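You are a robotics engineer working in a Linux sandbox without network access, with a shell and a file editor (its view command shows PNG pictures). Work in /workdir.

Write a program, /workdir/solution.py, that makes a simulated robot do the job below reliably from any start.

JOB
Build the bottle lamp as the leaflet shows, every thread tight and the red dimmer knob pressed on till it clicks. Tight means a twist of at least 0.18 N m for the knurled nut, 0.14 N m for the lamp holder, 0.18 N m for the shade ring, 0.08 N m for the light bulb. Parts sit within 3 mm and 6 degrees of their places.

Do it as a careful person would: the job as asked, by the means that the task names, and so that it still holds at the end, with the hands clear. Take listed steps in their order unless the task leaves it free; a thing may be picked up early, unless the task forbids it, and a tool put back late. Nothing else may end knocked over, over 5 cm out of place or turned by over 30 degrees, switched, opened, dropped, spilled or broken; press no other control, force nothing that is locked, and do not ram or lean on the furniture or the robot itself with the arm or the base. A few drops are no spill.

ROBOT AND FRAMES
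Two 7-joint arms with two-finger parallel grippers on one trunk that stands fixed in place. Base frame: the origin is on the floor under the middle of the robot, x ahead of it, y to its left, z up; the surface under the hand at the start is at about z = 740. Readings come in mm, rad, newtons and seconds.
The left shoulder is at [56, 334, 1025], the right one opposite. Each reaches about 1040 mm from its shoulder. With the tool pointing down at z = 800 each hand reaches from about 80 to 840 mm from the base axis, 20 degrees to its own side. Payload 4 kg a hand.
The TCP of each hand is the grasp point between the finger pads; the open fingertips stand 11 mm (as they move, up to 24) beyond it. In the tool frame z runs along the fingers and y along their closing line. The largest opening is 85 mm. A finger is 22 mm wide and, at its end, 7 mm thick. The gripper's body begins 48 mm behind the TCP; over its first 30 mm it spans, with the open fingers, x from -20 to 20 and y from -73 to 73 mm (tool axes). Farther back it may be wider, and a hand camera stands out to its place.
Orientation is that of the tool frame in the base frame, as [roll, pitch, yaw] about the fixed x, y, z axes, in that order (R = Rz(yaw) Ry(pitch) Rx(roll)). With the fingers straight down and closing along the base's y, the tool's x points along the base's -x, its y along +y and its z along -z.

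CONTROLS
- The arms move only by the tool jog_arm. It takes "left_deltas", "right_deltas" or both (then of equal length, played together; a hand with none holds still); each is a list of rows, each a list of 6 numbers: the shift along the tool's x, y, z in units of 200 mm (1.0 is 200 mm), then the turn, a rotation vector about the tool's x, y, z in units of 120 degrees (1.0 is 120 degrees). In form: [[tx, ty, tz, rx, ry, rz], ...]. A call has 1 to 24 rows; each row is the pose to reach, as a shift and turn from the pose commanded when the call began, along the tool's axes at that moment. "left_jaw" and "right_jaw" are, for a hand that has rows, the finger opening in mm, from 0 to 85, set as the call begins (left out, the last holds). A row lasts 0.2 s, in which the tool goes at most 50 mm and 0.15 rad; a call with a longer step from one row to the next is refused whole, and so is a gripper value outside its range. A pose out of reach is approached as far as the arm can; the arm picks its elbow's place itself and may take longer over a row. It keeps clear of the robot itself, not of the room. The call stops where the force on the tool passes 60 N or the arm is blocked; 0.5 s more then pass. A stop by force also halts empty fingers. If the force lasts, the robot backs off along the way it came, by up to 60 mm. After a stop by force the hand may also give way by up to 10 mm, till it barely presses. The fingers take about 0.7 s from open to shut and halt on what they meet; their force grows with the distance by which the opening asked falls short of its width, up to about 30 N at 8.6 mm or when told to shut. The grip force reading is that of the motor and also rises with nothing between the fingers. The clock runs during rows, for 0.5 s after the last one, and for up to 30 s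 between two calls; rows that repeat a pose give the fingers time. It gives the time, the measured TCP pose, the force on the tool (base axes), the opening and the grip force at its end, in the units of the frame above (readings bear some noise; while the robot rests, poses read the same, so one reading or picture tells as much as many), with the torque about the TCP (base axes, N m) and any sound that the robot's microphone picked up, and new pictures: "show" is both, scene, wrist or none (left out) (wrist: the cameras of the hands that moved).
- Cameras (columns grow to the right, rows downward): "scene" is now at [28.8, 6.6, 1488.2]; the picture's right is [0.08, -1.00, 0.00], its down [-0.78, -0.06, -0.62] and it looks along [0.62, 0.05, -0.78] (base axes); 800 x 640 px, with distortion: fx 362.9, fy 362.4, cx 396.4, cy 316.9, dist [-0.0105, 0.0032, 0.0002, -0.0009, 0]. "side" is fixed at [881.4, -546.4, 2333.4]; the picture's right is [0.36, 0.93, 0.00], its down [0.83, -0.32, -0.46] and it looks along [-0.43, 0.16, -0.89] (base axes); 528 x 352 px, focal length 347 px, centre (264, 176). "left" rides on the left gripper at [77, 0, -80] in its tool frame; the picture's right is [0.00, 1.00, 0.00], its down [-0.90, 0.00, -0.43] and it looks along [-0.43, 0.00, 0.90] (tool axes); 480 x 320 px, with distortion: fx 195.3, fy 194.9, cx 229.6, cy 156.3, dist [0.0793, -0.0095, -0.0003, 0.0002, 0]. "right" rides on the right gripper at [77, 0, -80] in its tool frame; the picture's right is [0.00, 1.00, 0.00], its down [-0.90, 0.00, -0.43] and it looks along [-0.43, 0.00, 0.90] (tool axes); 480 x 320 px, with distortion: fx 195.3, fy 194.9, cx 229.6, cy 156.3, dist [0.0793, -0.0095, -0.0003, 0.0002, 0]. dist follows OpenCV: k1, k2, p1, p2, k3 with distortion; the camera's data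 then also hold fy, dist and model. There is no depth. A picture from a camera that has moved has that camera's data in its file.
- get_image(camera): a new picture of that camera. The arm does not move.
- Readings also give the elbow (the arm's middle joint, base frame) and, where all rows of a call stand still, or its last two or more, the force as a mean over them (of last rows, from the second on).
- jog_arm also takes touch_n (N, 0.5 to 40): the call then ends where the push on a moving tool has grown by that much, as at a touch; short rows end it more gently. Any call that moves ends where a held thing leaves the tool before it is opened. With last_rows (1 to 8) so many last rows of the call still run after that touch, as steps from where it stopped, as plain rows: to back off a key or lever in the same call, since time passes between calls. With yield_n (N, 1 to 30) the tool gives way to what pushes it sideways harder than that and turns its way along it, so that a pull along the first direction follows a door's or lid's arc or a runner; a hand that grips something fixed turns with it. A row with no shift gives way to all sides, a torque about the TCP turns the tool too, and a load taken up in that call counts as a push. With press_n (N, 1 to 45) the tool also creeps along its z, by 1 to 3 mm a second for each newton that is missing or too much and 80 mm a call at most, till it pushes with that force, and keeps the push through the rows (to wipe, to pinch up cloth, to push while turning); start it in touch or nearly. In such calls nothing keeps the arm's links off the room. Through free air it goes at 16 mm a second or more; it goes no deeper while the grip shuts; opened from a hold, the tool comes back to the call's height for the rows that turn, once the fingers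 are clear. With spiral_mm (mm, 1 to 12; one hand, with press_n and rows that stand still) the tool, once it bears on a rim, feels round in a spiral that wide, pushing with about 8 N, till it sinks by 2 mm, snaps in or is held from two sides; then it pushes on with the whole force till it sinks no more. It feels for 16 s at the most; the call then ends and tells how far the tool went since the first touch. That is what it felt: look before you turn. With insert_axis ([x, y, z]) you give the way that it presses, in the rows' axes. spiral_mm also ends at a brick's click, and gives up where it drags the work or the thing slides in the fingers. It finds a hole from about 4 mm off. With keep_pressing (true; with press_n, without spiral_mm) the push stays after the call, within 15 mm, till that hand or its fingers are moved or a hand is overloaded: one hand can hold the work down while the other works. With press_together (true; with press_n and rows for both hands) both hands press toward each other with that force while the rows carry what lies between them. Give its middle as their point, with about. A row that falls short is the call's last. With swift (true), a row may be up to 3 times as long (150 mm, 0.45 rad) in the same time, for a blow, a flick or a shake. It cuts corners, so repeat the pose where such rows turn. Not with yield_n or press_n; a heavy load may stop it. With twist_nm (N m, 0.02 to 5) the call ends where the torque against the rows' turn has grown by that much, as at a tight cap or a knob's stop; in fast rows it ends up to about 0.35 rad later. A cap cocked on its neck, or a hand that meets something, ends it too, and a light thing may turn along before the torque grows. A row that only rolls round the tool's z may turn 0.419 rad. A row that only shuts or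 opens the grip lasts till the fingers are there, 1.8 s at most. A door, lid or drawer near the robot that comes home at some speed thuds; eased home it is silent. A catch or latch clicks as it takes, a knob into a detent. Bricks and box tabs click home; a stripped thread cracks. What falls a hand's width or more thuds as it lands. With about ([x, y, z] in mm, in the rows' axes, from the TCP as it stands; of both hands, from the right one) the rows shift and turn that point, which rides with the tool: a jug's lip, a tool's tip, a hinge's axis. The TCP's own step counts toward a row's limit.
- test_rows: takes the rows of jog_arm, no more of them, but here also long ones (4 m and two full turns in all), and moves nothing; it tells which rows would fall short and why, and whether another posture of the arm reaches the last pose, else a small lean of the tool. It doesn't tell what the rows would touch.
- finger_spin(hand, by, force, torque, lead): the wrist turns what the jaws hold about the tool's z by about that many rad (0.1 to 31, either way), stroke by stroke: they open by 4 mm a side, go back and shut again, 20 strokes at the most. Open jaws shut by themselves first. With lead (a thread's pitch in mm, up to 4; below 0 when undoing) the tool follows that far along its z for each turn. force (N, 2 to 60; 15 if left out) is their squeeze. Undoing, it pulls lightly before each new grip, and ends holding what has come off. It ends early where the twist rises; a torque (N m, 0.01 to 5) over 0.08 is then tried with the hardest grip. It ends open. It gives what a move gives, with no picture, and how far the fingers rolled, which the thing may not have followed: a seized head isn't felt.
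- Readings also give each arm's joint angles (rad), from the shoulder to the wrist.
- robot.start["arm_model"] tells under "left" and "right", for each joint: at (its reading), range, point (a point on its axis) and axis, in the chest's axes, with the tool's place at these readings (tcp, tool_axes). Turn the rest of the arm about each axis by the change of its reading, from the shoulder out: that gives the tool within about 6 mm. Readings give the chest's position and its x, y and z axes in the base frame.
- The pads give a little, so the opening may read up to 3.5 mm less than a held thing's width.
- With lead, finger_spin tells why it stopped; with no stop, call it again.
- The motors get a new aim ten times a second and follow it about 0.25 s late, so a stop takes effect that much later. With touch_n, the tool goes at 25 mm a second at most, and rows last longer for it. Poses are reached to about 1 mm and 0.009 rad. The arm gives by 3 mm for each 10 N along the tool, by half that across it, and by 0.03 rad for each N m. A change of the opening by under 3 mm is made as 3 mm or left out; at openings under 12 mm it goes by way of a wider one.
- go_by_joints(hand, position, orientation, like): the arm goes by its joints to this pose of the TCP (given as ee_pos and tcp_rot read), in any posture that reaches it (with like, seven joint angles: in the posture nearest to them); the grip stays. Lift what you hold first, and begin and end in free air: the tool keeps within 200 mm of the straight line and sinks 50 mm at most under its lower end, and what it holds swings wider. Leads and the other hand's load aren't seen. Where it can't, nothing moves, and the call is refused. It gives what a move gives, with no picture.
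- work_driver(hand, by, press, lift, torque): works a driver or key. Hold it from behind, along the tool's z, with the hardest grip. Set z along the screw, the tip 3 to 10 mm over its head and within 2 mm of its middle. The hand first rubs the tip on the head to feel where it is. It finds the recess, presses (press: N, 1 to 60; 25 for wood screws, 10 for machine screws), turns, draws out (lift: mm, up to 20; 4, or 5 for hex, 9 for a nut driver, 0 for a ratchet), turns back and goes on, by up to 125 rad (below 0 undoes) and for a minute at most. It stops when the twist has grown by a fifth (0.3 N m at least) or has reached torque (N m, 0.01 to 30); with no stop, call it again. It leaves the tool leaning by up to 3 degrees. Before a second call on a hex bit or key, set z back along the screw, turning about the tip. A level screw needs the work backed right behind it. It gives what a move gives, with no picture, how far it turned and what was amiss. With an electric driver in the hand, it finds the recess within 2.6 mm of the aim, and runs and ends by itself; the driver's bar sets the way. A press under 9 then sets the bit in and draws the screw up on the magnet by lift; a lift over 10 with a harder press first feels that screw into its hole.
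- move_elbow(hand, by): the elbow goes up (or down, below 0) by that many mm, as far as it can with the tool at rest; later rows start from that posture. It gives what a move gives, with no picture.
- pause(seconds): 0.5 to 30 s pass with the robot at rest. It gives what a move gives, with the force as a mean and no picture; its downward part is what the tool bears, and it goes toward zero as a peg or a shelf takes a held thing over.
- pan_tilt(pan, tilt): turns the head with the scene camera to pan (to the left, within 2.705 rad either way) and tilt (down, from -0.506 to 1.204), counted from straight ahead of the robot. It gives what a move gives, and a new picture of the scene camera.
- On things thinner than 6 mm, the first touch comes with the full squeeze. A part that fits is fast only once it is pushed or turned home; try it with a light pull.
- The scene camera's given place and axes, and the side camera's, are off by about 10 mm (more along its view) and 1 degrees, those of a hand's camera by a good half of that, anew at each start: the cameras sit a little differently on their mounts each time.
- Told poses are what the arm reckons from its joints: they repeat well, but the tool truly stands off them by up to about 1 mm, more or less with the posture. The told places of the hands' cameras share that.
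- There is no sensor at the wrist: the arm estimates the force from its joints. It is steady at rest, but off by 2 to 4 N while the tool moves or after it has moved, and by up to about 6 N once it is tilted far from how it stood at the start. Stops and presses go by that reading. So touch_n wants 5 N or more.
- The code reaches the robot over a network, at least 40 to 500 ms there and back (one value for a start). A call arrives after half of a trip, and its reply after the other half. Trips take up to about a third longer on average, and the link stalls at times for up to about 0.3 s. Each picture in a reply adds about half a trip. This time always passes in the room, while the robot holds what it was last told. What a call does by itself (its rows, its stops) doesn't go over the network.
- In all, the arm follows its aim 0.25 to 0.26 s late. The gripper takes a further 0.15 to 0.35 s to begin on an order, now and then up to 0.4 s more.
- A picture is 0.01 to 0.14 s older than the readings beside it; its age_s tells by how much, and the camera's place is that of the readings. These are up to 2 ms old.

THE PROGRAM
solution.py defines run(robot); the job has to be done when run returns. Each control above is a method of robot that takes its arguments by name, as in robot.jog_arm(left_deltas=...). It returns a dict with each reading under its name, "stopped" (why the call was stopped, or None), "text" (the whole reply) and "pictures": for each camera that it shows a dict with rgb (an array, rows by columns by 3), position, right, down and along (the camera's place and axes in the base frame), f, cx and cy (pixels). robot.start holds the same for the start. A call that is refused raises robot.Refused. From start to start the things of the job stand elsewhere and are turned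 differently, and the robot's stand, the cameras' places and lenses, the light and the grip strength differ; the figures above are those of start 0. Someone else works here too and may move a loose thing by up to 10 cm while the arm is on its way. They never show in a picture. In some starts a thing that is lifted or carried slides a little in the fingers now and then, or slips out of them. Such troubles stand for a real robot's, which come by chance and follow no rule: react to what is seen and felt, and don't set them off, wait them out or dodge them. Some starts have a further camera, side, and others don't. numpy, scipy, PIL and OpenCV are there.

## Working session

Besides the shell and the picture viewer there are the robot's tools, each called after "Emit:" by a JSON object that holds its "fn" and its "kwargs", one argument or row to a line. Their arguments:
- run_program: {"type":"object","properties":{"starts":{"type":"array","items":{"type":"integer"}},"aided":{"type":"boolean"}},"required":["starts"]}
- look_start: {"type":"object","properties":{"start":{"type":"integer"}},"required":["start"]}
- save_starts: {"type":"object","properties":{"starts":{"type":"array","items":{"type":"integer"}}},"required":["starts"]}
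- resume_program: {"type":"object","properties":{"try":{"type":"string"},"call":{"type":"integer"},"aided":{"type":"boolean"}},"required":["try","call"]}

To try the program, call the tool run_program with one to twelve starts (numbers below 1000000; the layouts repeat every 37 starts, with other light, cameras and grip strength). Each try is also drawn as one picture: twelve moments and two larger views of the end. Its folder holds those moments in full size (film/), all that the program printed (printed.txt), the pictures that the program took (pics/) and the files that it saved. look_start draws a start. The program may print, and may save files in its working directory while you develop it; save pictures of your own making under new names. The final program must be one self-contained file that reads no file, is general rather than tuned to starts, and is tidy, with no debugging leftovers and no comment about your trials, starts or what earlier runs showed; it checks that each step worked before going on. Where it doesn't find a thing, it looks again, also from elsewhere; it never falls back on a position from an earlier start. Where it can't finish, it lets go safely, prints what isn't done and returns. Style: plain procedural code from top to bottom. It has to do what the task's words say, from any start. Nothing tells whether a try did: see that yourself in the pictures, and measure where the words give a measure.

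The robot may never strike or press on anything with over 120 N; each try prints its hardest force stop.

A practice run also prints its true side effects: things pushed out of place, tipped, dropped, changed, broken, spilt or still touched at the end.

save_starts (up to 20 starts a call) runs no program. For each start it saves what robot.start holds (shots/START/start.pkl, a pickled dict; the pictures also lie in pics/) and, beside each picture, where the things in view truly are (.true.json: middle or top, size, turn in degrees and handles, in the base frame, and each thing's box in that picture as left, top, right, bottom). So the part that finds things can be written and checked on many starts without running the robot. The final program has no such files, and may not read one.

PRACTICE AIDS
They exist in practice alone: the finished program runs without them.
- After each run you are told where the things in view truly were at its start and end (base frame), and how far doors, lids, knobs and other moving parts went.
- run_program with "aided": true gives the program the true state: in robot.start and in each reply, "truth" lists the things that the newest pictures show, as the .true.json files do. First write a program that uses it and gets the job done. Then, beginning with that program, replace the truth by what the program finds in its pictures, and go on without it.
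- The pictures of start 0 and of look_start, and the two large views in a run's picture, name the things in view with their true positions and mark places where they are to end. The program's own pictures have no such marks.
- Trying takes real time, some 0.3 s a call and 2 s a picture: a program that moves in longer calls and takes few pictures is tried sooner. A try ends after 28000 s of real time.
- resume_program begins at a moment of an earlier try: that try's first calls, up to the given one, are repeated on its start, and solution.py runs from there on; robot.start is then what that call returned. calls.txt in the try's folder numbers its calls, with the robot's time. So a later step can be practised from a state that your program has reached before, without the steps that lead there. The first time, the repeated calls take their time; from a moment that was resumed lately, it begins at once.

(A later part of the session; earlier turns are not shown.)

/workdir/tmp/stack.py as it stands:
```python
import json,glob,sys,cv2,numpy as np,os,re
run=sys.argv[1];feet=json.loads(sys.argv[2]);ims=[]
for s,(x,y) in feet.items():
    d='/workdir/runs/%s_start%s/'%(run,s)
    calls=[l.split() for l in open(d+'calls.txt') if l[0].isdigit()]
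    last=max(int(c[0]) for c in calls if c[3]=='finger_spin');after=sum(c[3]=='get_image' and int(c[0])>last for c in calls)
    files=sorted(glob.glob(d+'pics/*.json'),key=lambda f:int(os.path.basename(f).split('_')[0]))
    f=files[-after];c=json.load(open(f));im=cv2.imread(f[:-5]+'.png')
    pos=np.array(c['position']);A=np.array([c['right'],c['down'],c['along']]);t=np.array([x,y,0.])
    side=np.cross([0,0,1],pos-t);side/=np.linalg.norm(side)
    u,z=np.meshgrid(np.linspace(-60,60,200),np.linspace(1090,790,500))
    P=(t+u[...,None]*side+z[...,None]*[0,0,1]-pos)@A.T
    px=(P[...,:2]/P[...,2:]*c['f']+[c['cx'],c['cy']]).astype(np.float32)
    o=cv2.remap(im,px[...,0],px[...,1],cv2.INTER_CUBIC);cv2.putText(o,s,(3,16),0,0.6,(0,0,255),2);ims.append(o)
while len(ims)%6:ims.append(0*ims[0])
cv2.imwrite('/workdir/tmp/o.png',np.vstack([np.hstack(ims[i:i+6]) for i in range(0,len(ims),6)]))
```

Emit:
{"fn": "run_program", "kwargs": {
  "starts": [315,316,318,319,322,323,325,328,329,330,331,332]
}}

```text
start 315: the program ran to its end; ended at 1428 s after 538 calls; force stops 0; side effects: none; picture: runs/044_start315/film.png
truly, at the start (base frame, mm): lamp foot middle [538.0, 72.0, 863.0], turned 57.0 degrees; brass foot cup middle [593.0, 493.0, 755.0], turned -17.0 degrees; drilled bottle middle [658.0, 324.0, 809.0], turned -42.0 degrees; twine collar middle [480.0, 461.0, 756.0], turned 126.0 degrees; brass neck cap middle [416.0, 259.0, 755.0], turned -147.0 degrees; yellow wooden bead middle [427.0, 357.0, 760.0], turned -126.0 degrees; white spacer middle [529.0, 344.0, 754.0], turned 103.0 degrees; green wooden bead middle [492.0, 395.0, 758.0], turned 46.0 degrees; shade carrier middle [481.0, -254.0, 755.0], turned -160.0 degrees; lamp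 shade middle [662.0, -298.0, 807.0], turned -16.0 degrees; knurled nut middle [622.0, 248.0, 754.0], turned -62.0 degrees; lamp holder middle [391.0, -58.0, 761.0], turned -125.0 degrees; shade ring middle [398.0, 109.0, 754.0], turned -68.0 degrees; light bulb middle [509.0, -99.0, 771.0], turned -126.0 degrees; dimmer knob middle [727.0, -6.0, 757.0], turned 55.0 degrees; lamp project board middle [572.0, 72.0, 752.0], turned -90.0 degrees
truly, at the end (base frame, mm): lamp foot middle [538.0, 72.0, 863.0], turned 57.0 degrees; brass foot cup middle [539.0, 72.0, 783.0], turned 160.0 degrees; drilled bottle middle [539.0, 72.0, 842.0], turned 119.0 degrees; twine collar middle [539.0, 72.0, 881.0], turned -101.0 degrees; brass neck cap middle [539.0, 72.0, 900.0], turned -136.0 degrees; yellow wooden bead middle [539.0, 72.0, 918.0], turned 155.0 degrees; white spacer middle [538.0, 72.0, 934.0], turned -67.0 degrees; green wooden bead middle [538.0, 72.0, 948.0], turned -154.0 degrees; shade carrier middle [538.0, 72.0, 999.0], turned 141.0 degrees; lamp shade middle [540.0, 73.0, 1053.0], turned -33.0 degrees; knurled nut middle [538.0, 72.0, 962.0], turned -20.0 degrees; lamp holder middle [538.0, 72.0, 996.0], turned -51.0 degrees; shade ring middle [538.0, 72.0, 1007.0], turned -171.0 degrees; light bulb middle [538.0, 72.0, 1037.0], turned -84.0 degrees; dimmer knob middle [582.0, 44.0, 785.0], turned 7.0 degrees
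The lamp is built.

start 316: the program ran to its end; ended at 1397 s after 471 calls; force stops 0; side effects: none; picture: runs/044_start316/film.png
truly, at the start (base frame, mm): lamp foot middle [468.0, 50.0, 863.0], turned -50.0 degrees; brass foot cup middle [570.0, 339.0, 755.0], turned 23.0 degrees; drilled bottle middle [554.0, 212.0, 809.0], turned 54.0 degrees; twine collar middle [323.0, 357.0, 756.0], turned -16.0 degrees; brass neck cap middle [449.0, 300.0, 755.0], turned -30.0 degrees; yellow wooden bead middle [385.0, 381.0, 760.0], turned -135.0 degrees; white spacer middle [452.0, 443.0, 754.0], turned 135.0 degrees; green wooden bead middle [445.0, 222.0, 758.0], turned -38.0 degrees; shade carrier middle [363.0, -316.0, 755.0], turned 139.0 degrees; lamp shade middle [562.0, -340.0, 807.0], turned 68.0 degrees; knurled nut middle [312.0, 268.0, 754.0], turned -93.0 degrees; lamp holder middle [313.0, -43.0, 767.0], turned 174.0 degrees; shade ring middle [591.0, -171.0, 755.0], turned 48.0 degrees; light bulb middle [496.0, -138.0, 765.0], turned -127.0 degrees; dimmer knob middle [609.0, -24.0, 757.0], turned 156.0 degrees; lamp project board middle [472.0, 29.0, 752.0], turned -90.0 degrees
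truly, at the end (base frame, mm): lamp foot middle [467.0, 51.0, 863.0], turned -50.0 degrees; brass foot cup middle [467.0, 51.0, 783.0], turned 3.0 degrees; drilled bottle middle [467.0, 51.0, 842.0], turned -159.0 degrees; twine collar middle [467.0, 51.0, 881.0], turned 21.0 degrees; brass neck cap middle [467.0, 51.0, 900.0], turned -80.0 degrees; yellow wooden bead middle [467.0, 50.0, 918.0], turned -40.0 degrees; white spacer middle [467.0, 51.0, 934.0], turned -143.0 degrees; green wooden bead middle [468.0, 51.0, 948.0], turned -60.0 degrees; shade carrier middle [467.0, 51.0, 999.0], turned 37.0 degrees; lamp shade middle [467.0, 51.0, 1053.0], turned 40.0 degrees; knurled nut middle [467.0, 51.0, 962.0], turned -40.0 degrees; lamp holder middle [467.0, 51.0, 996.0], turned -124.0 degrees; shade ring middle [467.0, 51.0, 1007.0], turned 140.0 degrees; light bulb middle [467.0, 51.0, 1037.0], turned 91.0 degrees; dimmer knob middle [428.0, 17.0, 785.0], turned 151.0 degrees; painted t-shirt middle [640.0, 606.0, 772.0], its own corners (two of the hem, then the upper outer ends) [[561.0, 602.0, 741.0], [633.0, 610.0, 741.0], [689.0, 508.0, 741.0], [585.0, 683.0, 741.0]], the middle of its top edge [724.0, 584.0, 745.0], 21% lying open
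The lamp is built.

start 318: the program ran to its end; ended at 1551 s after 540 calls; force stops 0; side effects: none; picture: runs/044_start318/film.png
truly, at the start (base frame, mm): lamp foot middle [504.0, 55.0, 863.0], turned 175.0 degrees; brass foot cup middle [619.0, 220.0, 755.0], turned -40.0 degrees; drilled bottle middle [619.0, 461.0, 809.0], turned 11.0 degrees; twine collar middle [527.0, 349.0, 756.0], turned -84.0 degrees; brass neck cap middle [454.0, 401.0, 755.0], turned 7.0 degrees; yellow wooden bead middle [532.0, 447.0, 760.0], turned 45.0 degrees; white spacer middle [341.0, 271.0, 750.0], turned -87.0 degrees; green wooden bead middle [580.0, 376.0, 758.0], turned 25.0 degrees; shade carrier middle [466.0, -286.0, 755.0], turned 37.0 degrees; lamp shade middle [677.0, -314.0, 805.0], turned -160.0 degrees; knurled nut middle [385.0, 396.0, 754.0], turned -135.0 degrees; lamp holder middle [576.0, -160.0, 768.0], turned -131.0 degrees; shade ring middle [353.0, 140.0, 755.0], turned 68.0 degrees; light bulb middle [653.0, 120.0, 765.0], turned 111.0 degrees; dimmer knob middle [635.0, -20.0, 757.0], turned -154.0 degrees; lamp project board middle [522.0, 72.0, 752.0], turned -90.0 degrees
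truly, at the end (base frame, mm): lamp foot middle [503.0, 53.0, 863.0], turned 177.0 degrees; brass foot cup middle [503.0, 53.0, 783.0], turned -42.0 degrees; drilled bottle middle [503.0, 52.0, 842.0], turned -7.0 degrees; twine collar middle [504.0, 51.0, 881.0], turned 53.0 degrees; brass neck cap middle [503.0, 52.0, 900.0], turned 129.0 degrees; yellow wooden bead middle [503.0, 52.0, 918.0], turned 3.0 degrees; shade carrier middle [504.0, 53.0, 999.0], turned -9.0 degrees; lamp shade middle [503.0, 52.0, 1053.0], turned -97.0 degrees; lamp holder middle [503.0, 53.0, 996.0], turned -100.0 degrees; light bulb middle [503.0, 53.0, 1037.0], turned 75.0 degrees; dimmer knob middle [506.0, 105.0, 785.0], turned -173.0 degrees
The lamp is built.

start 319: the program ran to its end; ended at 1373 s after 508 calls; force stops 0; side effects: none; picture: runs/044_start319/film.png
truly, at the start (base frame, mm): lamp foot middle [592.0, 122.0, 863.0], turned -90.0 degrees; brass foot cup middle [614.0, 290.0, 755.0], turned -113.0 degrees; drilled bottle middle [636.0, 371.0, 809.0], turned -3.0 degrees; twine collar middle [445.0, 483.0, 756.0], turned -31.0 degrees; brass neck cap middle [664.0, 452.0, 755.0], turned 162.0 degrees; yellow wooden bead middle [466.0, 391.0, 760.0], turned 0.0 degrees; white spacer middle [421.0, 357.0, 754.0], turned -17.0 degrees; green wooden bead middle [532.0, 435.0, 758.0], turned 129.0 degrees; shade carrier middle [449.0, -259.0, 755.0], turned 10.0 degrees; lamp shade middle [660.0, -272.0, 807.0], turned 22.0 degrees; knurled nut middle [426.0, 261.0, 754.0], turned -120.0 degrees; lamp holder middle [461.0, 3.0, 768.0], turned 44.0 degrees; shade ring middle [629.0, -81.0, 755.0], turned 0.0 degrees; light bulb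 middle [723.0, 123.0, 765.0], turned -62.0 degrees; dimmer knob middle [689.0, 30.0, 757.0], turned 5.0 degrees; lamp project board middle [572.0, 122.0, 752.0], turned -90.0 degrees
truly, at the end (base frame, mm): lamp foot middle [593.0, 122.0, 863.0], turned -90.0 degrees; brass foot cup middle [593.0, 122.0, 783.0], turned -26.0 degrees; drilled bottle middle [593.0, 122.0, 842.0], turned -18.0 degrees; twine collar middle [594.0, 122.0, 881.0], turned -62.0 degrees; brass neck cap middle [593.0, 122.0, 900.0], turned 111.0 degrees; yellow wooden bead middle [593.0, 123.0, 918.0], turned -11.0 degrees; white spacer middle [593.0, 122.0, 934.0], turned 132.0 degrees; green wooden bead middle [593.0, 122.0, 948.0], turned -75.0 degrees; shade carrier middle [592.0, 122.0, 999.0], turned -93.0 degrees; lamp shade middle [593.0, 121.0, 1053.0], turned -178.0 degrees; knurled nut middle [593.0, 122.0, 962.0], turned 123.0 degrees; lamp holder middle [593.0, 122.0, 996.0], turned -89.0 degrees; shade ring middle [593.0, 122.0, 1007.0], turned 106.0 degrees; light bulb middle [593.0, 122.0, 1037.0], turned 111.0 degrees; dimmer knob middle [541.0, 122.0, 785.0], turned 153.0 degrees
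nut: it is no longer where it was
The lamp is built.

start 322: the program ran to its end; ended at 1447 s after 498 calls; force stops 0; side effects: none; picture: runs/044_start322/film.png
truly, at the start (base frame, mm): lamp foot middle [558.0, 92.0, 863.0], turned 4.0 degrees; brass foot cup middle [693.0, 368.0, 755.0], turned 90.0 degrees; drilled bottle middle [693.0, 283.0, 809.0], turned -150.0 degrees; twine collar middle [576.0, 437.0, 756.0], turned 69.0 degrees; brass neck cap middle [713.0, 503.0, 755.0], turned 111.0 degrees; yellow wooden bead middle [564.0, 309.0, 760.0], turned 60.0 degrees; white spacer middle [526.0, 397.0, 754.0], turned -168.0 degrees; green wooden bead middle [475.0, 467.0, 758.0], turned -71.0 degrees; shade carrier middle [582.0, -155.0, 755.0], turned 20.0 degrees; lamp shade middle [745.0, -289.0, 805.0], turned -178.0 degrees; knurled nut middle [485.0, 335.0, 754.0], turned -142.0 degrees; lamp holder middle [739.0, -68.0, 768.0], turned 15.0 degrees; shade ring middle [802.0, -12.0, 752.0], turned 4.0 degrees; light bulb middle [647.0, -3.0, 765.0], turned 79.0 degrees; dimmer knob middle [757.0, 83.0, 757.0], turned -50.0 degrees; lamp project board middle [622.0, 122.0, 752.0], turned -90.0 degrees
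truly, at the end (base frame, mm): lamp foot middle [559.0, 92.0, 863.0], turned 4.0 degrees; brass foot cup middle [558.0, 93.0, 783.0], turned 47.0 degrees; drilled bottle middle [559.0, 92.0, 842.0], turned -147.0 degrees; twine collar middle [560.0, 92.0, 881.0], turned 69.0 degrees; brass neck cap middle [559.0, 92.0, 900.0], turned -81.0 degrees; yellow wooden bead middle [559.0, 92.0, 918.0], turned -134.0 degrees; shade carrier middle [559.0, 92.0, 999.0], turned 177.0 degrees; lamp shade middle [559.0, 92.0, 1053.0], turned -88.0 degrees; lamp holder middle [559.0, 92.0, 996.0], turned -54.0 degrees; shade ring middle [559.0, 92.0, 1007.0], turned 97.0 degrees; light bulb middle [559.0, 92.0, 1037.0], turned 176.0 degrees; dimmer knob middle [562.0, 40.0, 785.0], turned -6.0 degrees
knob: it is no longer where it was
The lamp is built.

start 323: the program ran to its end; ended at 1539 s after 500 calls; force stops 0; side effects: none; picture: runs/044_start323/film.png
truly, at the start (base frame, mm): lamp foot middle [474.0, 92.0, 863.0], turned -67.0 degrees; brass foot cup middle [325.0, 228.0, 755.0], turned 83.0 degrees; drilled bottle middle [478.0, 331.0, 809.0], turned 15.0 degrees; twine collar middle [430.0, 484.0, 756.0], turned -29.0 degrees; brass neck cap middle [308.0, 436.0, 755.0], turned -91.0 degrees; yellow wooden bead middle [305.0, 322.0, 760.0], turned 149.0 degrees; white spacer middle [431.0, 232.0, 754.0], turned -138.0 degrees; green wooden bead middle [389.0, 412.0, 758.0], turned -18.0 degrees; shade carrier middle [379.0, -285.0, 755.0], turned -173.0 degrees; lamp shade middle [533.0, -292.0, 807.0], turned -87.0 degrees; knurled nut middle [408.0, 322.0, 754.0], turned -94.0 degrees; lamp holder middle [312.0, -80.0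, 768.0], turned -56.0 degrees; shade ring middle [502.0, -128.0, 755.0], turned -90.0 degrees; light bulb middle [438.0, -127.0, 765.0], turned -56.0 degrees; dimmer knob middle [620.0, -5.0, 757.0], turned -162.0 degrees; lamp project board middle [472.0, 72.0, 752.0], turned -90.0 degrees
truly, at the end (base frame, mm): lamp foot middle [474.0, 92.0, 863.0], turned -67.0 degrees; brass foot cup middle [474.0, 91.0, 783.0], turned 90.0 degrees; drilled bottle middle [475.0, 92.0, 842.0], turned -173.0 degrees; twine collar middle [474.0, 91.0, 881.0], turned 87.0 degrees; brass neck cap middle [474.0, 92.0, 900.0], turned -53.0 degrees; yellow wooden bead middle [473.0, 92.0, 918.0], turned 139.0 degrees; white spacer middle [474.0, 92.0, 934.0], turned 165.0 degrees; green wooden bead middle [474.0, 92.0, 948.0], turned -119.0 degrees; shade carrier middle [474.0, 91.0, 999.0], turned 21.0 degrees; lamp shade middle [475.0, 92.0, 1053.0], turned 114.0 degrees; knurled nut middle [474.0, 92.0, 962.0], turned -90.0 degrees; lamp holder middle [474.0, 92.0, 996.0], turned -59.0 degrees; shade ring middle [474.0, 92.0, 1007.0], turned 179.0 degrees; light bulb middle [474.0, 92.0, 1037.0], turned 63.0 degrees; dimmer knob middle [426.0, 71.0, 785.0], turned -170.0 degrees; checked tea towel middle [661.0, -511.0, 761.0], its own corners [[789.0, -499.0, 742.0], [668.0, -439.0, 742.0], [607.0, -571.0, 741.0], [648.0, -572.0, 742.0]], 17% lying open
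cup: the right hand does not get to its pose
The lamp is built.

start 325: the program ran to its end; ended at 1293 s after 460 calls; force stops 0; side effects: none; picture: runs/044_start325/film.png
truly, at the start (base frame, mm): lamp foot middle [492.0, -28.0, 863.0], turned -90.0 degrees; brass foot cup middle [486.0, 165.0, 755.0], turned -123.0 degrees; drilled bottle middle [569.0, 116.0, 809.0], turned -178.0 degrees; twine collar middle [573.0, 282.0, 756.0], turned 32.0 degrees; brass neck cap middle [441.0, 378.0, 755.0], turned 11.0 degrees; yellow wooden bead middle [312.0, 271.0, 760.0], turned 151.0 degrees; white spacer middle [367.0, 284.0, 754.0], turned -165.0 degrees; green wooden bead middle [568.0, 343.0, 758.0], turned -141.0 degrees; shade carrier middle [344.0, -326.0, 755.0], turned -99.0 degrees; lamp shade middle [599.0, -435.0, 805.0], turned -153.0 degrees; knurled nut middle [468.0, 270.0, 754.0], turned 106.0 degrees; lamp holder middle [565.0, -210.0, 768.0], turned 103.0 degrees; shade ring middle [296.0, -139.0, 753.0], turned -83.0 degrees; light bulb middle [405.0, -132.0, 765.0], turned 156.0 degrees; dimmer knob middle [593.0, -5.0, 757.0], turned 17.0 degrees; lamp project board middle [472.0, -28.0, 752.0], turned -90.0 degrees
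truly, at the end (base frame, mm): lamp foot middle [492.0, -28.0, 863.0], turned -90.0 degrees; brass foot cup middle [492.0, -27.0, 783.0], turned -19.0 degrees; drilled bottle middle [492.0, -28.0, 842.0], turned 167.0 degrees; twine collar middle [492.0, -28.0, 881.0], turned 33.0 degrees; brass neck cap middle [492.0, -28.0, 900.0], turned -35.0 degrees; yellow wooden bead middle [492.0, -28.0, 918.0], turned 133.0 degrees; shade carrier middle [492.0, -28.0, 999.0], turned 87.0 degrees; lamp shade middle [492.0, -26.0, 1053.0], turned -91.0 degrees; lamp holder middle [492.0, -28.0, 996.0], turned 102.0 degrees; shade ring middle [492.0, -28.0, 1007.0], turned 43.0 degrees; light bulb middle [492.0, -28.0, 1037.0], turned 167.0 degrees; dimmer knob middle [440.0, -28.0, 785.0], turned -149.0 degrees; painted t-shirt middle [640.0, 557.0, 772.0], its own corners (two of the hem, then the upper outer ends) [[561.0, 552.0, 741.0], [633.0, 561.0, 741.0], [689.0, 458.0, 741.0], [585.0, 633.0, 741.0]], the middle of its top edge [724.0, 534.0, 745.0], 21% lying open; checked tea towel middle [661.0, -611.0, 761.0], its own corners [[789.0, -599.0, 742.0], [668.0, -539.0, 742.0], [607.0, -671.0, 741.0], [648.0, -672.0, 742.0]], 17% lying open
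The lamp is built.

start 328: the program ran to its end; ended at 1358 s after 479 calls; force stops 0; side effects: none; picture: runs/044_start328/film.png
truly, at the start (base frame, mm): lamp foot middle [536.0, 71.0, 863.0], turned -90.0 degrees; brass foot cup middle [517.0, 231.0, 755.0], turned -90.0 degrees; drilled bottle middle [598.0, 282.0, 809.0], turned -135.0 degrees; twine collar middle [387.0, 421.0, 756.0], turned -70.0 degrees; brass neck cap middle [380.0, 318.0, 755.0], turned 123.0 degrees; yellow wooden bead middle [476.0, 348.0, 760.0], turned 166.0 degrees; white spacer middle [571.0, 488.0, 754.0], turned -126.0 degrees; green wooden bead middle [451.0, 261.0, 758.0], turned -28.0 degrees; shade carrier middle [393.0, -313.0, 755.0], turned -22.0 degrees; lamp shade middle [665.0, -287.0, 807.0], turned -129.0 degrees; knurled nut middle [515.0, 443.0, 754.0], turned 19.0 degrees; lamp holder middle [398.0, -103.0, 768.0], turned 171.0 degrees; shade ring middle [417.0, 21.0, 755.0], turned 134.0 degrees; light bulb middle [652.0, -66.0, 765.0], turned -45.0 degrees; dimmer knob middle [672.0, -2.0, 757.0], turned 23.0 degrees; lamp project board middle [516.0, 71.0, 752.0], turned -90.0 degrees
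truly, at the end (base frame, mm): lamp foot middle [537.0, 71.0, 863.0], turned -90.0 degrees; brass foot cup middle [537.0, 72.0, 783.0], turned 108.0 degrees; drilled bottle middle [537.0, 71.0, 842.0], turned -157.0 degrees; twine collar middle [537.0, 71.0, 881.0], turned -37.0 degrees; brass neck cap middle [537.0, 71.0, 900.0], turned 122.0 degrees; yellow wooden bead middle [538.0, 71.0, 918.0], turned 134.0 degrees; white spacer middle [538.0, 72.0, 934.0], turned 23.0 degrees; green wooden bead middle [538.0, 72.0, 948.0], turned -119.0 degrees; shade carrier middle [537.0, 72.0, 999.0], turned -93.0 degrees; lamp shade middle [538.0, 71.0, 1053.0], turned 180.0 degrees; knurled nut middle [537.0, 71.0, 962.0], turned 31.0 degrees; lamp holder middle [537.0, 71.0, 996.0], turned -102.0 degrees; shade ring middle [537.0, 71.0, 1007.0], turned 62.0 degrees; light bulb middle [537.0, 71.0, 1037.0], turned -85.0 degrees; dimmer knob middle [485.0, 71.0, 785.0], turned 172.0 degrees
The lamp is built.

start 329: the program ran to its end; ended at 1412 s after 532 calls; force stops 0; side effects: none; picture: runs/044_start329/film.png
truly, at the start (base frame, mm): lamp foot middle [675.0, 85.0, 863.0], turned 156.0 degrees; brass foot cup middle [462.0, 466.0, 755.0], turned 65.0 degrees; drilled bottle middle [663.0, 337.0, 809.0], turned 42.0 degrees; twine collar middle [654.0, 443.0, 756.0], turned -115.0 degrees; brass neck cap middle [564.0, 357.0, 755.0], turned -65.0 degrees; yellow wooden bead middle [515.0, 243.0, 760.0], turned -90.0 degrees; white spacer middle [474.0, 341.0, 754.0], turned -124.0 degrees; green wooden bead middle [430.0, 357.0, 758.0], turned 176.0 degrees; shade carrier middle [512.0, -314.0, 755.0], turned -43.0 degrees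; lamp shade middle [720.0, -325.0, 805.0], turned 80.0 degrees; knurled nut middle [552.0, 441.0, 754.0], turned 176.0 degrees; lamp holder middle [410.0, -167.0, 768.0], turned 62.0 degrees; shade ring middle [397.0, 74.0, 753.0], turned -131.0 degrees; light bulb middle [495.0, -27.0, 765.0], turned 59.0 degrees; dimmer knob middle [698.0, -43.0, 757.0], turned 16.0 degrees; lamp project board middle [572.0, 72.0, 752.0], turned -90.0 degrees
truly, at the end (base frame, mm): lamp foot middle [559.0, 114.0, 863.0], turned 14.0 degrees; brass foot cup middle [559.0, 114.0, 783.0], turned 50.0 degrees; drilled bottle middle [560.0, 113.0, 842.0], turned -138.0 degrees; twine collar middle [559.0, 112.0, 881.0], turned 47.0 degrees; brass neck cap middle [560.0, 113.0, 900.0], turned -99.0 degrees; yellow wooden bead middle [559.0, 113.0, 918.0], turned 65.0 degrees; shade carrier middle [559.0, 113.0, 999.0], turned -168.0 degrees; lamp shade middle [560.0, 114.0, 1053.0], turned -166.0 degrees; knurled nut middle [559.0, 114.0, 962.0], turned -53.0 degrees; lamp holder middle [559.0, 114.0, 996.0], turned -103.0 degrees; shade ring middle [559.0, 114.0, 1007.0], turned 98.0 degrees; light bulb middle [559.0, 114.0, 1037.0], turned 97.0 degrees; dimmer knob middle [572.0, 63.0, 785.0], turned 30.0 degrees
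nut: it is no longer where it was
holder: it slipped out of the fingers
The lamp is built.

start 330: the program ran to its end; ended at 1582 s after 520 calls; force stops 0; side effects: none; picture: runs/044_start330/film.png
truly, at the start (base frame, mm): lamp foot middle [687.0, 40.0, 863.0], turned -85.0 degrees; brass foot cup middle [522.0, 202.0, 755.0], turned 85.0 degrees; drilled bottle middle [631.0, 183.0, 809.0], turned -173.0 degrees; twine collar middle [633.0, 315.0, 756.0], turned 103.0 degrees; brass neck cap middle [415.0, 169.0, 755.0], turned -107.0 degrees; yellow wooden bead middle [400.0, 377.0, 760.0], turned -29.0 degrees; white spacer middle [553.0, 378.0, 754.0], turned -113.0 degrees; green wooden bead middle [400.0, 284.0, 758.0], turned -123.0 degrees; shade carrier middle [457.0, -326.0, 755.0], turned 101.0 degrees; lamp shade middle [671.0, -376.0, 807.0], turned -155.0 degrees; knurled nut middle [467.0, 298.0, 754.0], turned -46.0 degrees; lamp holder middle [448.0, -160.0, 768.0], turned -6.0 degrees; shade ring middle [395.0, -15.0, 753.0], turned 100.0 degrees; light bulb middle [672.0, -139.0, 765.0], turned 170.0 degrees; dimmer knob middle [486.0, -75.0, 757.0], turned 58.0 degrees; lamp project board middle [570.0, 33.0, 752.0], turned -90.0 degrees
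truly, at the end (base frame, mm): lamp foot middle [521.0, 48.0, 863.0], turned -134.0 degrees; brass foot cup middle [522.0, 48.0, 783.0], turned 102.0 degrees; drilled bottle middle [521.0, 48.0, 842.0], turned -172.0 degrees; twine collar middle [521.0, 47.0, 881.0], turned -79.0 degrees; brass neck cap middle [521.0, 47.0, 900.0], turned -106.0 degrees; yellow wooden bead middle [521.0, 48.0, 918.0], turned 92.0 degrees; white spacer middle [521.0, 48.0, 934.0], turned -143.0 degrees; green wooden bead middle [521.0, 47.0, 948.0], turned 16.0 degrees; shade carrier middle [521.0, 49.0, 999.0], turned 43.0 degrees; lamp shade middle [521.0, 48.0, 1053.0], turned 136.0 degrees; knurled nut middle [521.0, 48.0, 962.0], turned 103.0 degrees; lamp holder middle [521.0, 48.0, 996.0], turned -81.0 degrees; shade ring middle [521.0, 48.0, 1007.0], turned 169.0 degrees; light bulb middle [521.0, 48.0, 1037.0], turned -88.0 degrees; dimmer knob middle [484.0, 84.0, 785.0], turned -159.0 degrees
knob: it is no longer where it was
The lamp is built.

start 331: the program ran to its end; ended at 1374 s after 492 calls; force stops 0; side effects: none; picture: runs/044_start331/film.png
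truly, at the start (base frame, mm): lamp foot middle [542.0, 72.0, 863.0], turned -90.0 degrees; brass foot cup middle [594.0, 346.0, 755.0], turned -21.0 degrees; drilled bottle middle [488.0, 433.0, 809.0], turned 6.0 degrees; twine collar middle [497.0, 358.0, 756.0], turned -112.0 degrees; brass neck cap middle [614.0, 433.0, 755.0], turned -138.0 degrees; yellow wooden bead middle [530.0, 493.0, 760.0], turned -167.0 degrees; white spacer middle [381.0, 244.0, 754.0], turned 61.0 degrees; green wooden bead middle [394.0, 336.0, 758.0], turned 23.0 degrees; shade carrier middle [396.0, -324.0, 755.0], turned -88.0 degrees; lamp shade middle [658.0, -275.0, 807.0], turned 139.0 degrees; knurled nut middle [362.0, 383.0, 754.0], turned 30.0 degrees; lamp holder middle [397.0, -132.0, 768.0], turned -37.0 degrees; shade ring middle [384.0, -41.0, 755.0], turned -58.0 degrees; light bulb middle [536.0, -97.0, 765.0], turned 111.0 degrees; dimmer knob middle [433.0, 134.0, 757.0], turned -50.0 degrees; lamp project board middle [522.0, 72.0, 752.0], turned -90.0 degrees
truly, at the end (base frame, mm): lamp foot middle [542.0, 72.0, 863.0], turned -90.0 degrees; brass foot cup middle [543.0, 72.0, 783.0], turned -27.0 degrees; drilled bottle middle [543.0, 72.0, 842.0], turned 154.0 degrees; twine collar middle [543.0, 72.0, 881.0], turned 5.0 degrees; brass neck cap middle [542.0, 72.0, 900.0], turned -125.0 degrees; yellow wooden bead middle [543.0, 72.0, 918.0], turned -34.0 degrees; white spacer middle [542.0, 73.0, 934.0], turned 44.0 degrees; green wooden bead middle [542.0, 72.0, 948.0], turned 36.0 degrees; shade carrier middle [542.0, 72.0, 999.0], turned 172.0 degrees; lamp shade middle [542.0, 71.0, 1053.0], turned -97.0 degrees; knurled nut middle [542.0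, 72.0, 962.0], turned 54.0 degrees; lamp holder middle [542.0, 72.0, 996.0], turned -83.0 degrees; shade ring middle [542.0, 72.0, 1007.0], turned -145.0 degrees; light bulb middle [542.0, 72.0, 1037.0], turned -82.0 degrees; dimmer knob middle [490.0, 72.0, 785.0], turned 115.0 degrees
The lamp is built.

start 332: the program ran to its end; ended at 1472 s after 499 calls; force stops 0; side effects: none; picture: runs/044_start332/film.png
truly, at the start (base frame, mm): lamp foot middle [539.0, 157.0, 863.0], turned 63.0 degrees; brass foot cup middle [467.0, 416.0, 755.0], turned 70.0 degrees; drilled bottle middle [608.0, 299.0, 809.0], turned 10.0 degrees; twine collar middle [595.0, 543.0, 756.0], turned -33.0 degrees; brass neck cap middle [558.0, 372.0, 755.0], turned -159.0 degrees; yellow wooden bead middle [665.0, 473.0, 760.0], turned 96.0 degrees; white spacer middle [660.0, 536.0, 754.0], turned -90.0 degrees; green wooden bead middle [597.0, 448.0, 758.0], turned 122.0 degrees; shade carrier middle [560.0, -269.0, 755.0], turned 104.0 degrees; lamp shade middle [761.0, -210.0, 807.0], turned 133.0 degrees; knurled nut middle [490.0, 508.0, 754.0], turned -6.0 degrees; lamp holder middle [581.0, -148.0, 768.0], turned -118.0 degrees; shade ring middle [516.0, -83.0, 755.0], turned -7.0 degrees; light bulb middle [793.0, 18.0, 765.0], turned -46.0 degrees; dimmer knob middle [654.0, -61.0, 757.0], turned 103.0 degrees; lamp project board middle [628.0, 125.0, 752.0], turned -89.0 degrees
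truly, at the end (base frame, mm): lamp foot middle [540.0, 157.0, 863.0], turned 63.0 degrees; brass foot cup middle [540.0, 157.0, 783.0], turned 12.0 degrees; drilled bottle middle [540.0, 156.0, 842.0], turned 164.0 degrees; twine collar middle [540.0, 156.0, 881.0], turned 104.0 degrees; brass neck cap middle [540.0, 156.0, 900.0], turned -139.0 degrees; yellow wooden bead middle [539.0, 157.0, 918.0], turned 55.0 degrees; white spacer middle [540.0, 156.0, 934.0], turned 48.0 degrees; green wooden bead middle [540.0, 157.0, 948.0], turned 22.0 degrees; shade carrier middle [540.0, 157.0, 999.0], turned 64.0 degrees; lamp shade middle [541.0, 156.0, 1053.0], turned -118.0 degrees; knurled nut middle [540.0, 157.0, 962.0], turned 143.0 degrees; lamp holder middle [540.0, 157.0, 996.0], turned 65.0 degrees; shade ring middle [540.0, 157.0, 1007.0], turned 64.0 degrees; light bulb middle [540.0, 157.0, 1037.0], turned 98.0 degrees; dimmer knob middle [586.0, 133.0, 785.0], turned 63.0 degrees
cup: it cannot go onto the lamp as it is held
shade: it is no longer where it was
The lamp is built.
```

```bash
cd /workdir && md5sum solution.py tmp/final_v3.py runs/044_start332/solution.py && python3 tmp/stack.py 044 '{"315":[538,72],"316":[467,51],"318":[503,53],"319":[593,122],"322":[559,92],"323":[474,92],"325":[492,-28],"328":[537,71],"329":[559,114],"330":[521,48],"331":[542,72],"332":[540,157]}' && cp tmp/o.png tmp/stack044.png; grep -n "print(\|open(\|truth\|import \|#" solution.py | cut -c1-170; cat runs/04[24]_start*/printed.txt | sed 's/^[a-z ]*: //' | sort | uniq -c | sort -rn; grep -l "no longer" runs/04[24]_start*/printed.txt | wc -l
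```

```text
663369419fd63b96a377b94a53d15a61  solution.py
663369419fd63b96a377b94a53d15a61  tmp/final_v3.py
663369419fd63b96a377b94a53d15a61  runs/044_start332/solution.py
5:import itertools
6:import re
8:import cv2
9:import numpy as np
10:from scipy.optimize import least_squares
11:from scipy.spatial.transform import Rotation
22:GIVE = 0.15  # mm that the arm gives sideways for each newton
24:# The leaflet's steps: the height of each part's underside on the lamp, and the top of what it goes onto.
32:# How far each thread runs, its pitch, the twist (N m) for it, and how high above the part's underside the fingertips go.
36:# The stretch of each part, from its underside, that the pads hold, and the best angle between tool and axis.
55:# ---------------------------------------------------------------- geometry
123:# ---------------------------------------------------------------- the robot's calls
211:# ---------------------------------------------------------------- reach
281:# ---------------------------------------------------------------- clearance
376:# ---------------------------------------------------------------- travel
537:# ---------------------------------------------------------------- the parts
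589:# Ranges of redness, blueness, tint and lightness, all in logs of the board's colour.
603:# What each part is made of, and the tilts at which it can rest.
707:# ---------------------------------------------------------------- cameras
804:# ---------------------------------------------------------------- outlines
993:# ---------------------------------------------------------------- calibration
1109:# ---------------------------------------------------------------- finding things in pictures
1372:# ---------------------------------------------------------------- what lies where
1423:# ---------------------------------------------------------------- looking
1703:# ---------------------------------------------------------------- planning
1928:# ---------------------------------------------------------------- handling
2066:# ---------------------------------------------------------------- building
2278:# ---------------------------------------------------------------- the job
2299:            print("%s: %s" % (name, trouble))
2344:    print("Not done: " + ", ".join(name for _, name in steps) if steps else "The lamp is built.")
     24 The lamp is built.
      9 it is no longer where it was
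      3 it slipped out of the fingers
      2 the right hand does not get to its pose
      1 the right arm is stuck
      1 the left hand was stopped on its way
      1 the dimmer is not to be seen
      1 no clear way for the left hand
      1 it cannot go onto the lamp as it is held
9
```

View /workdir/tmp/stack044.png

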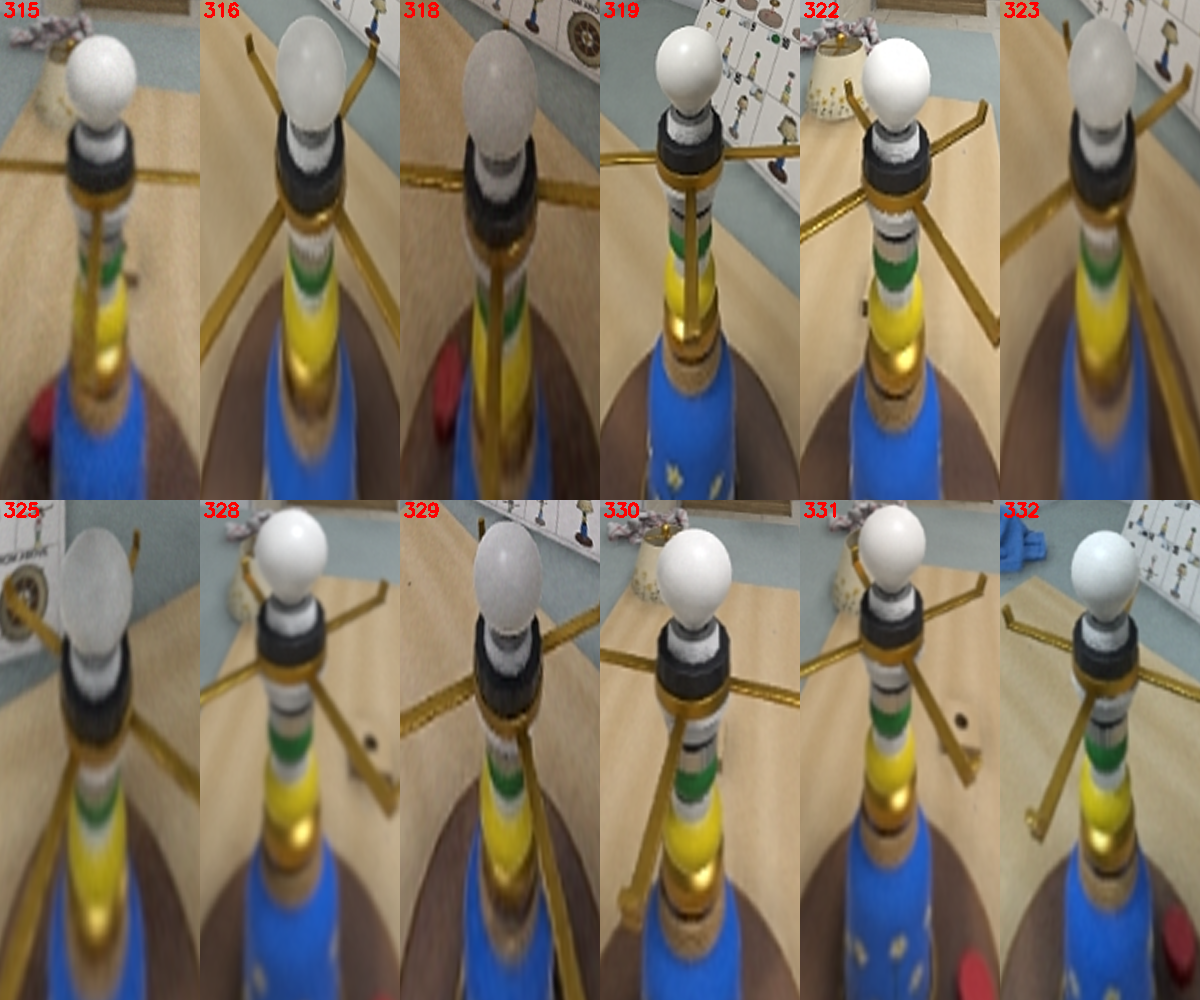

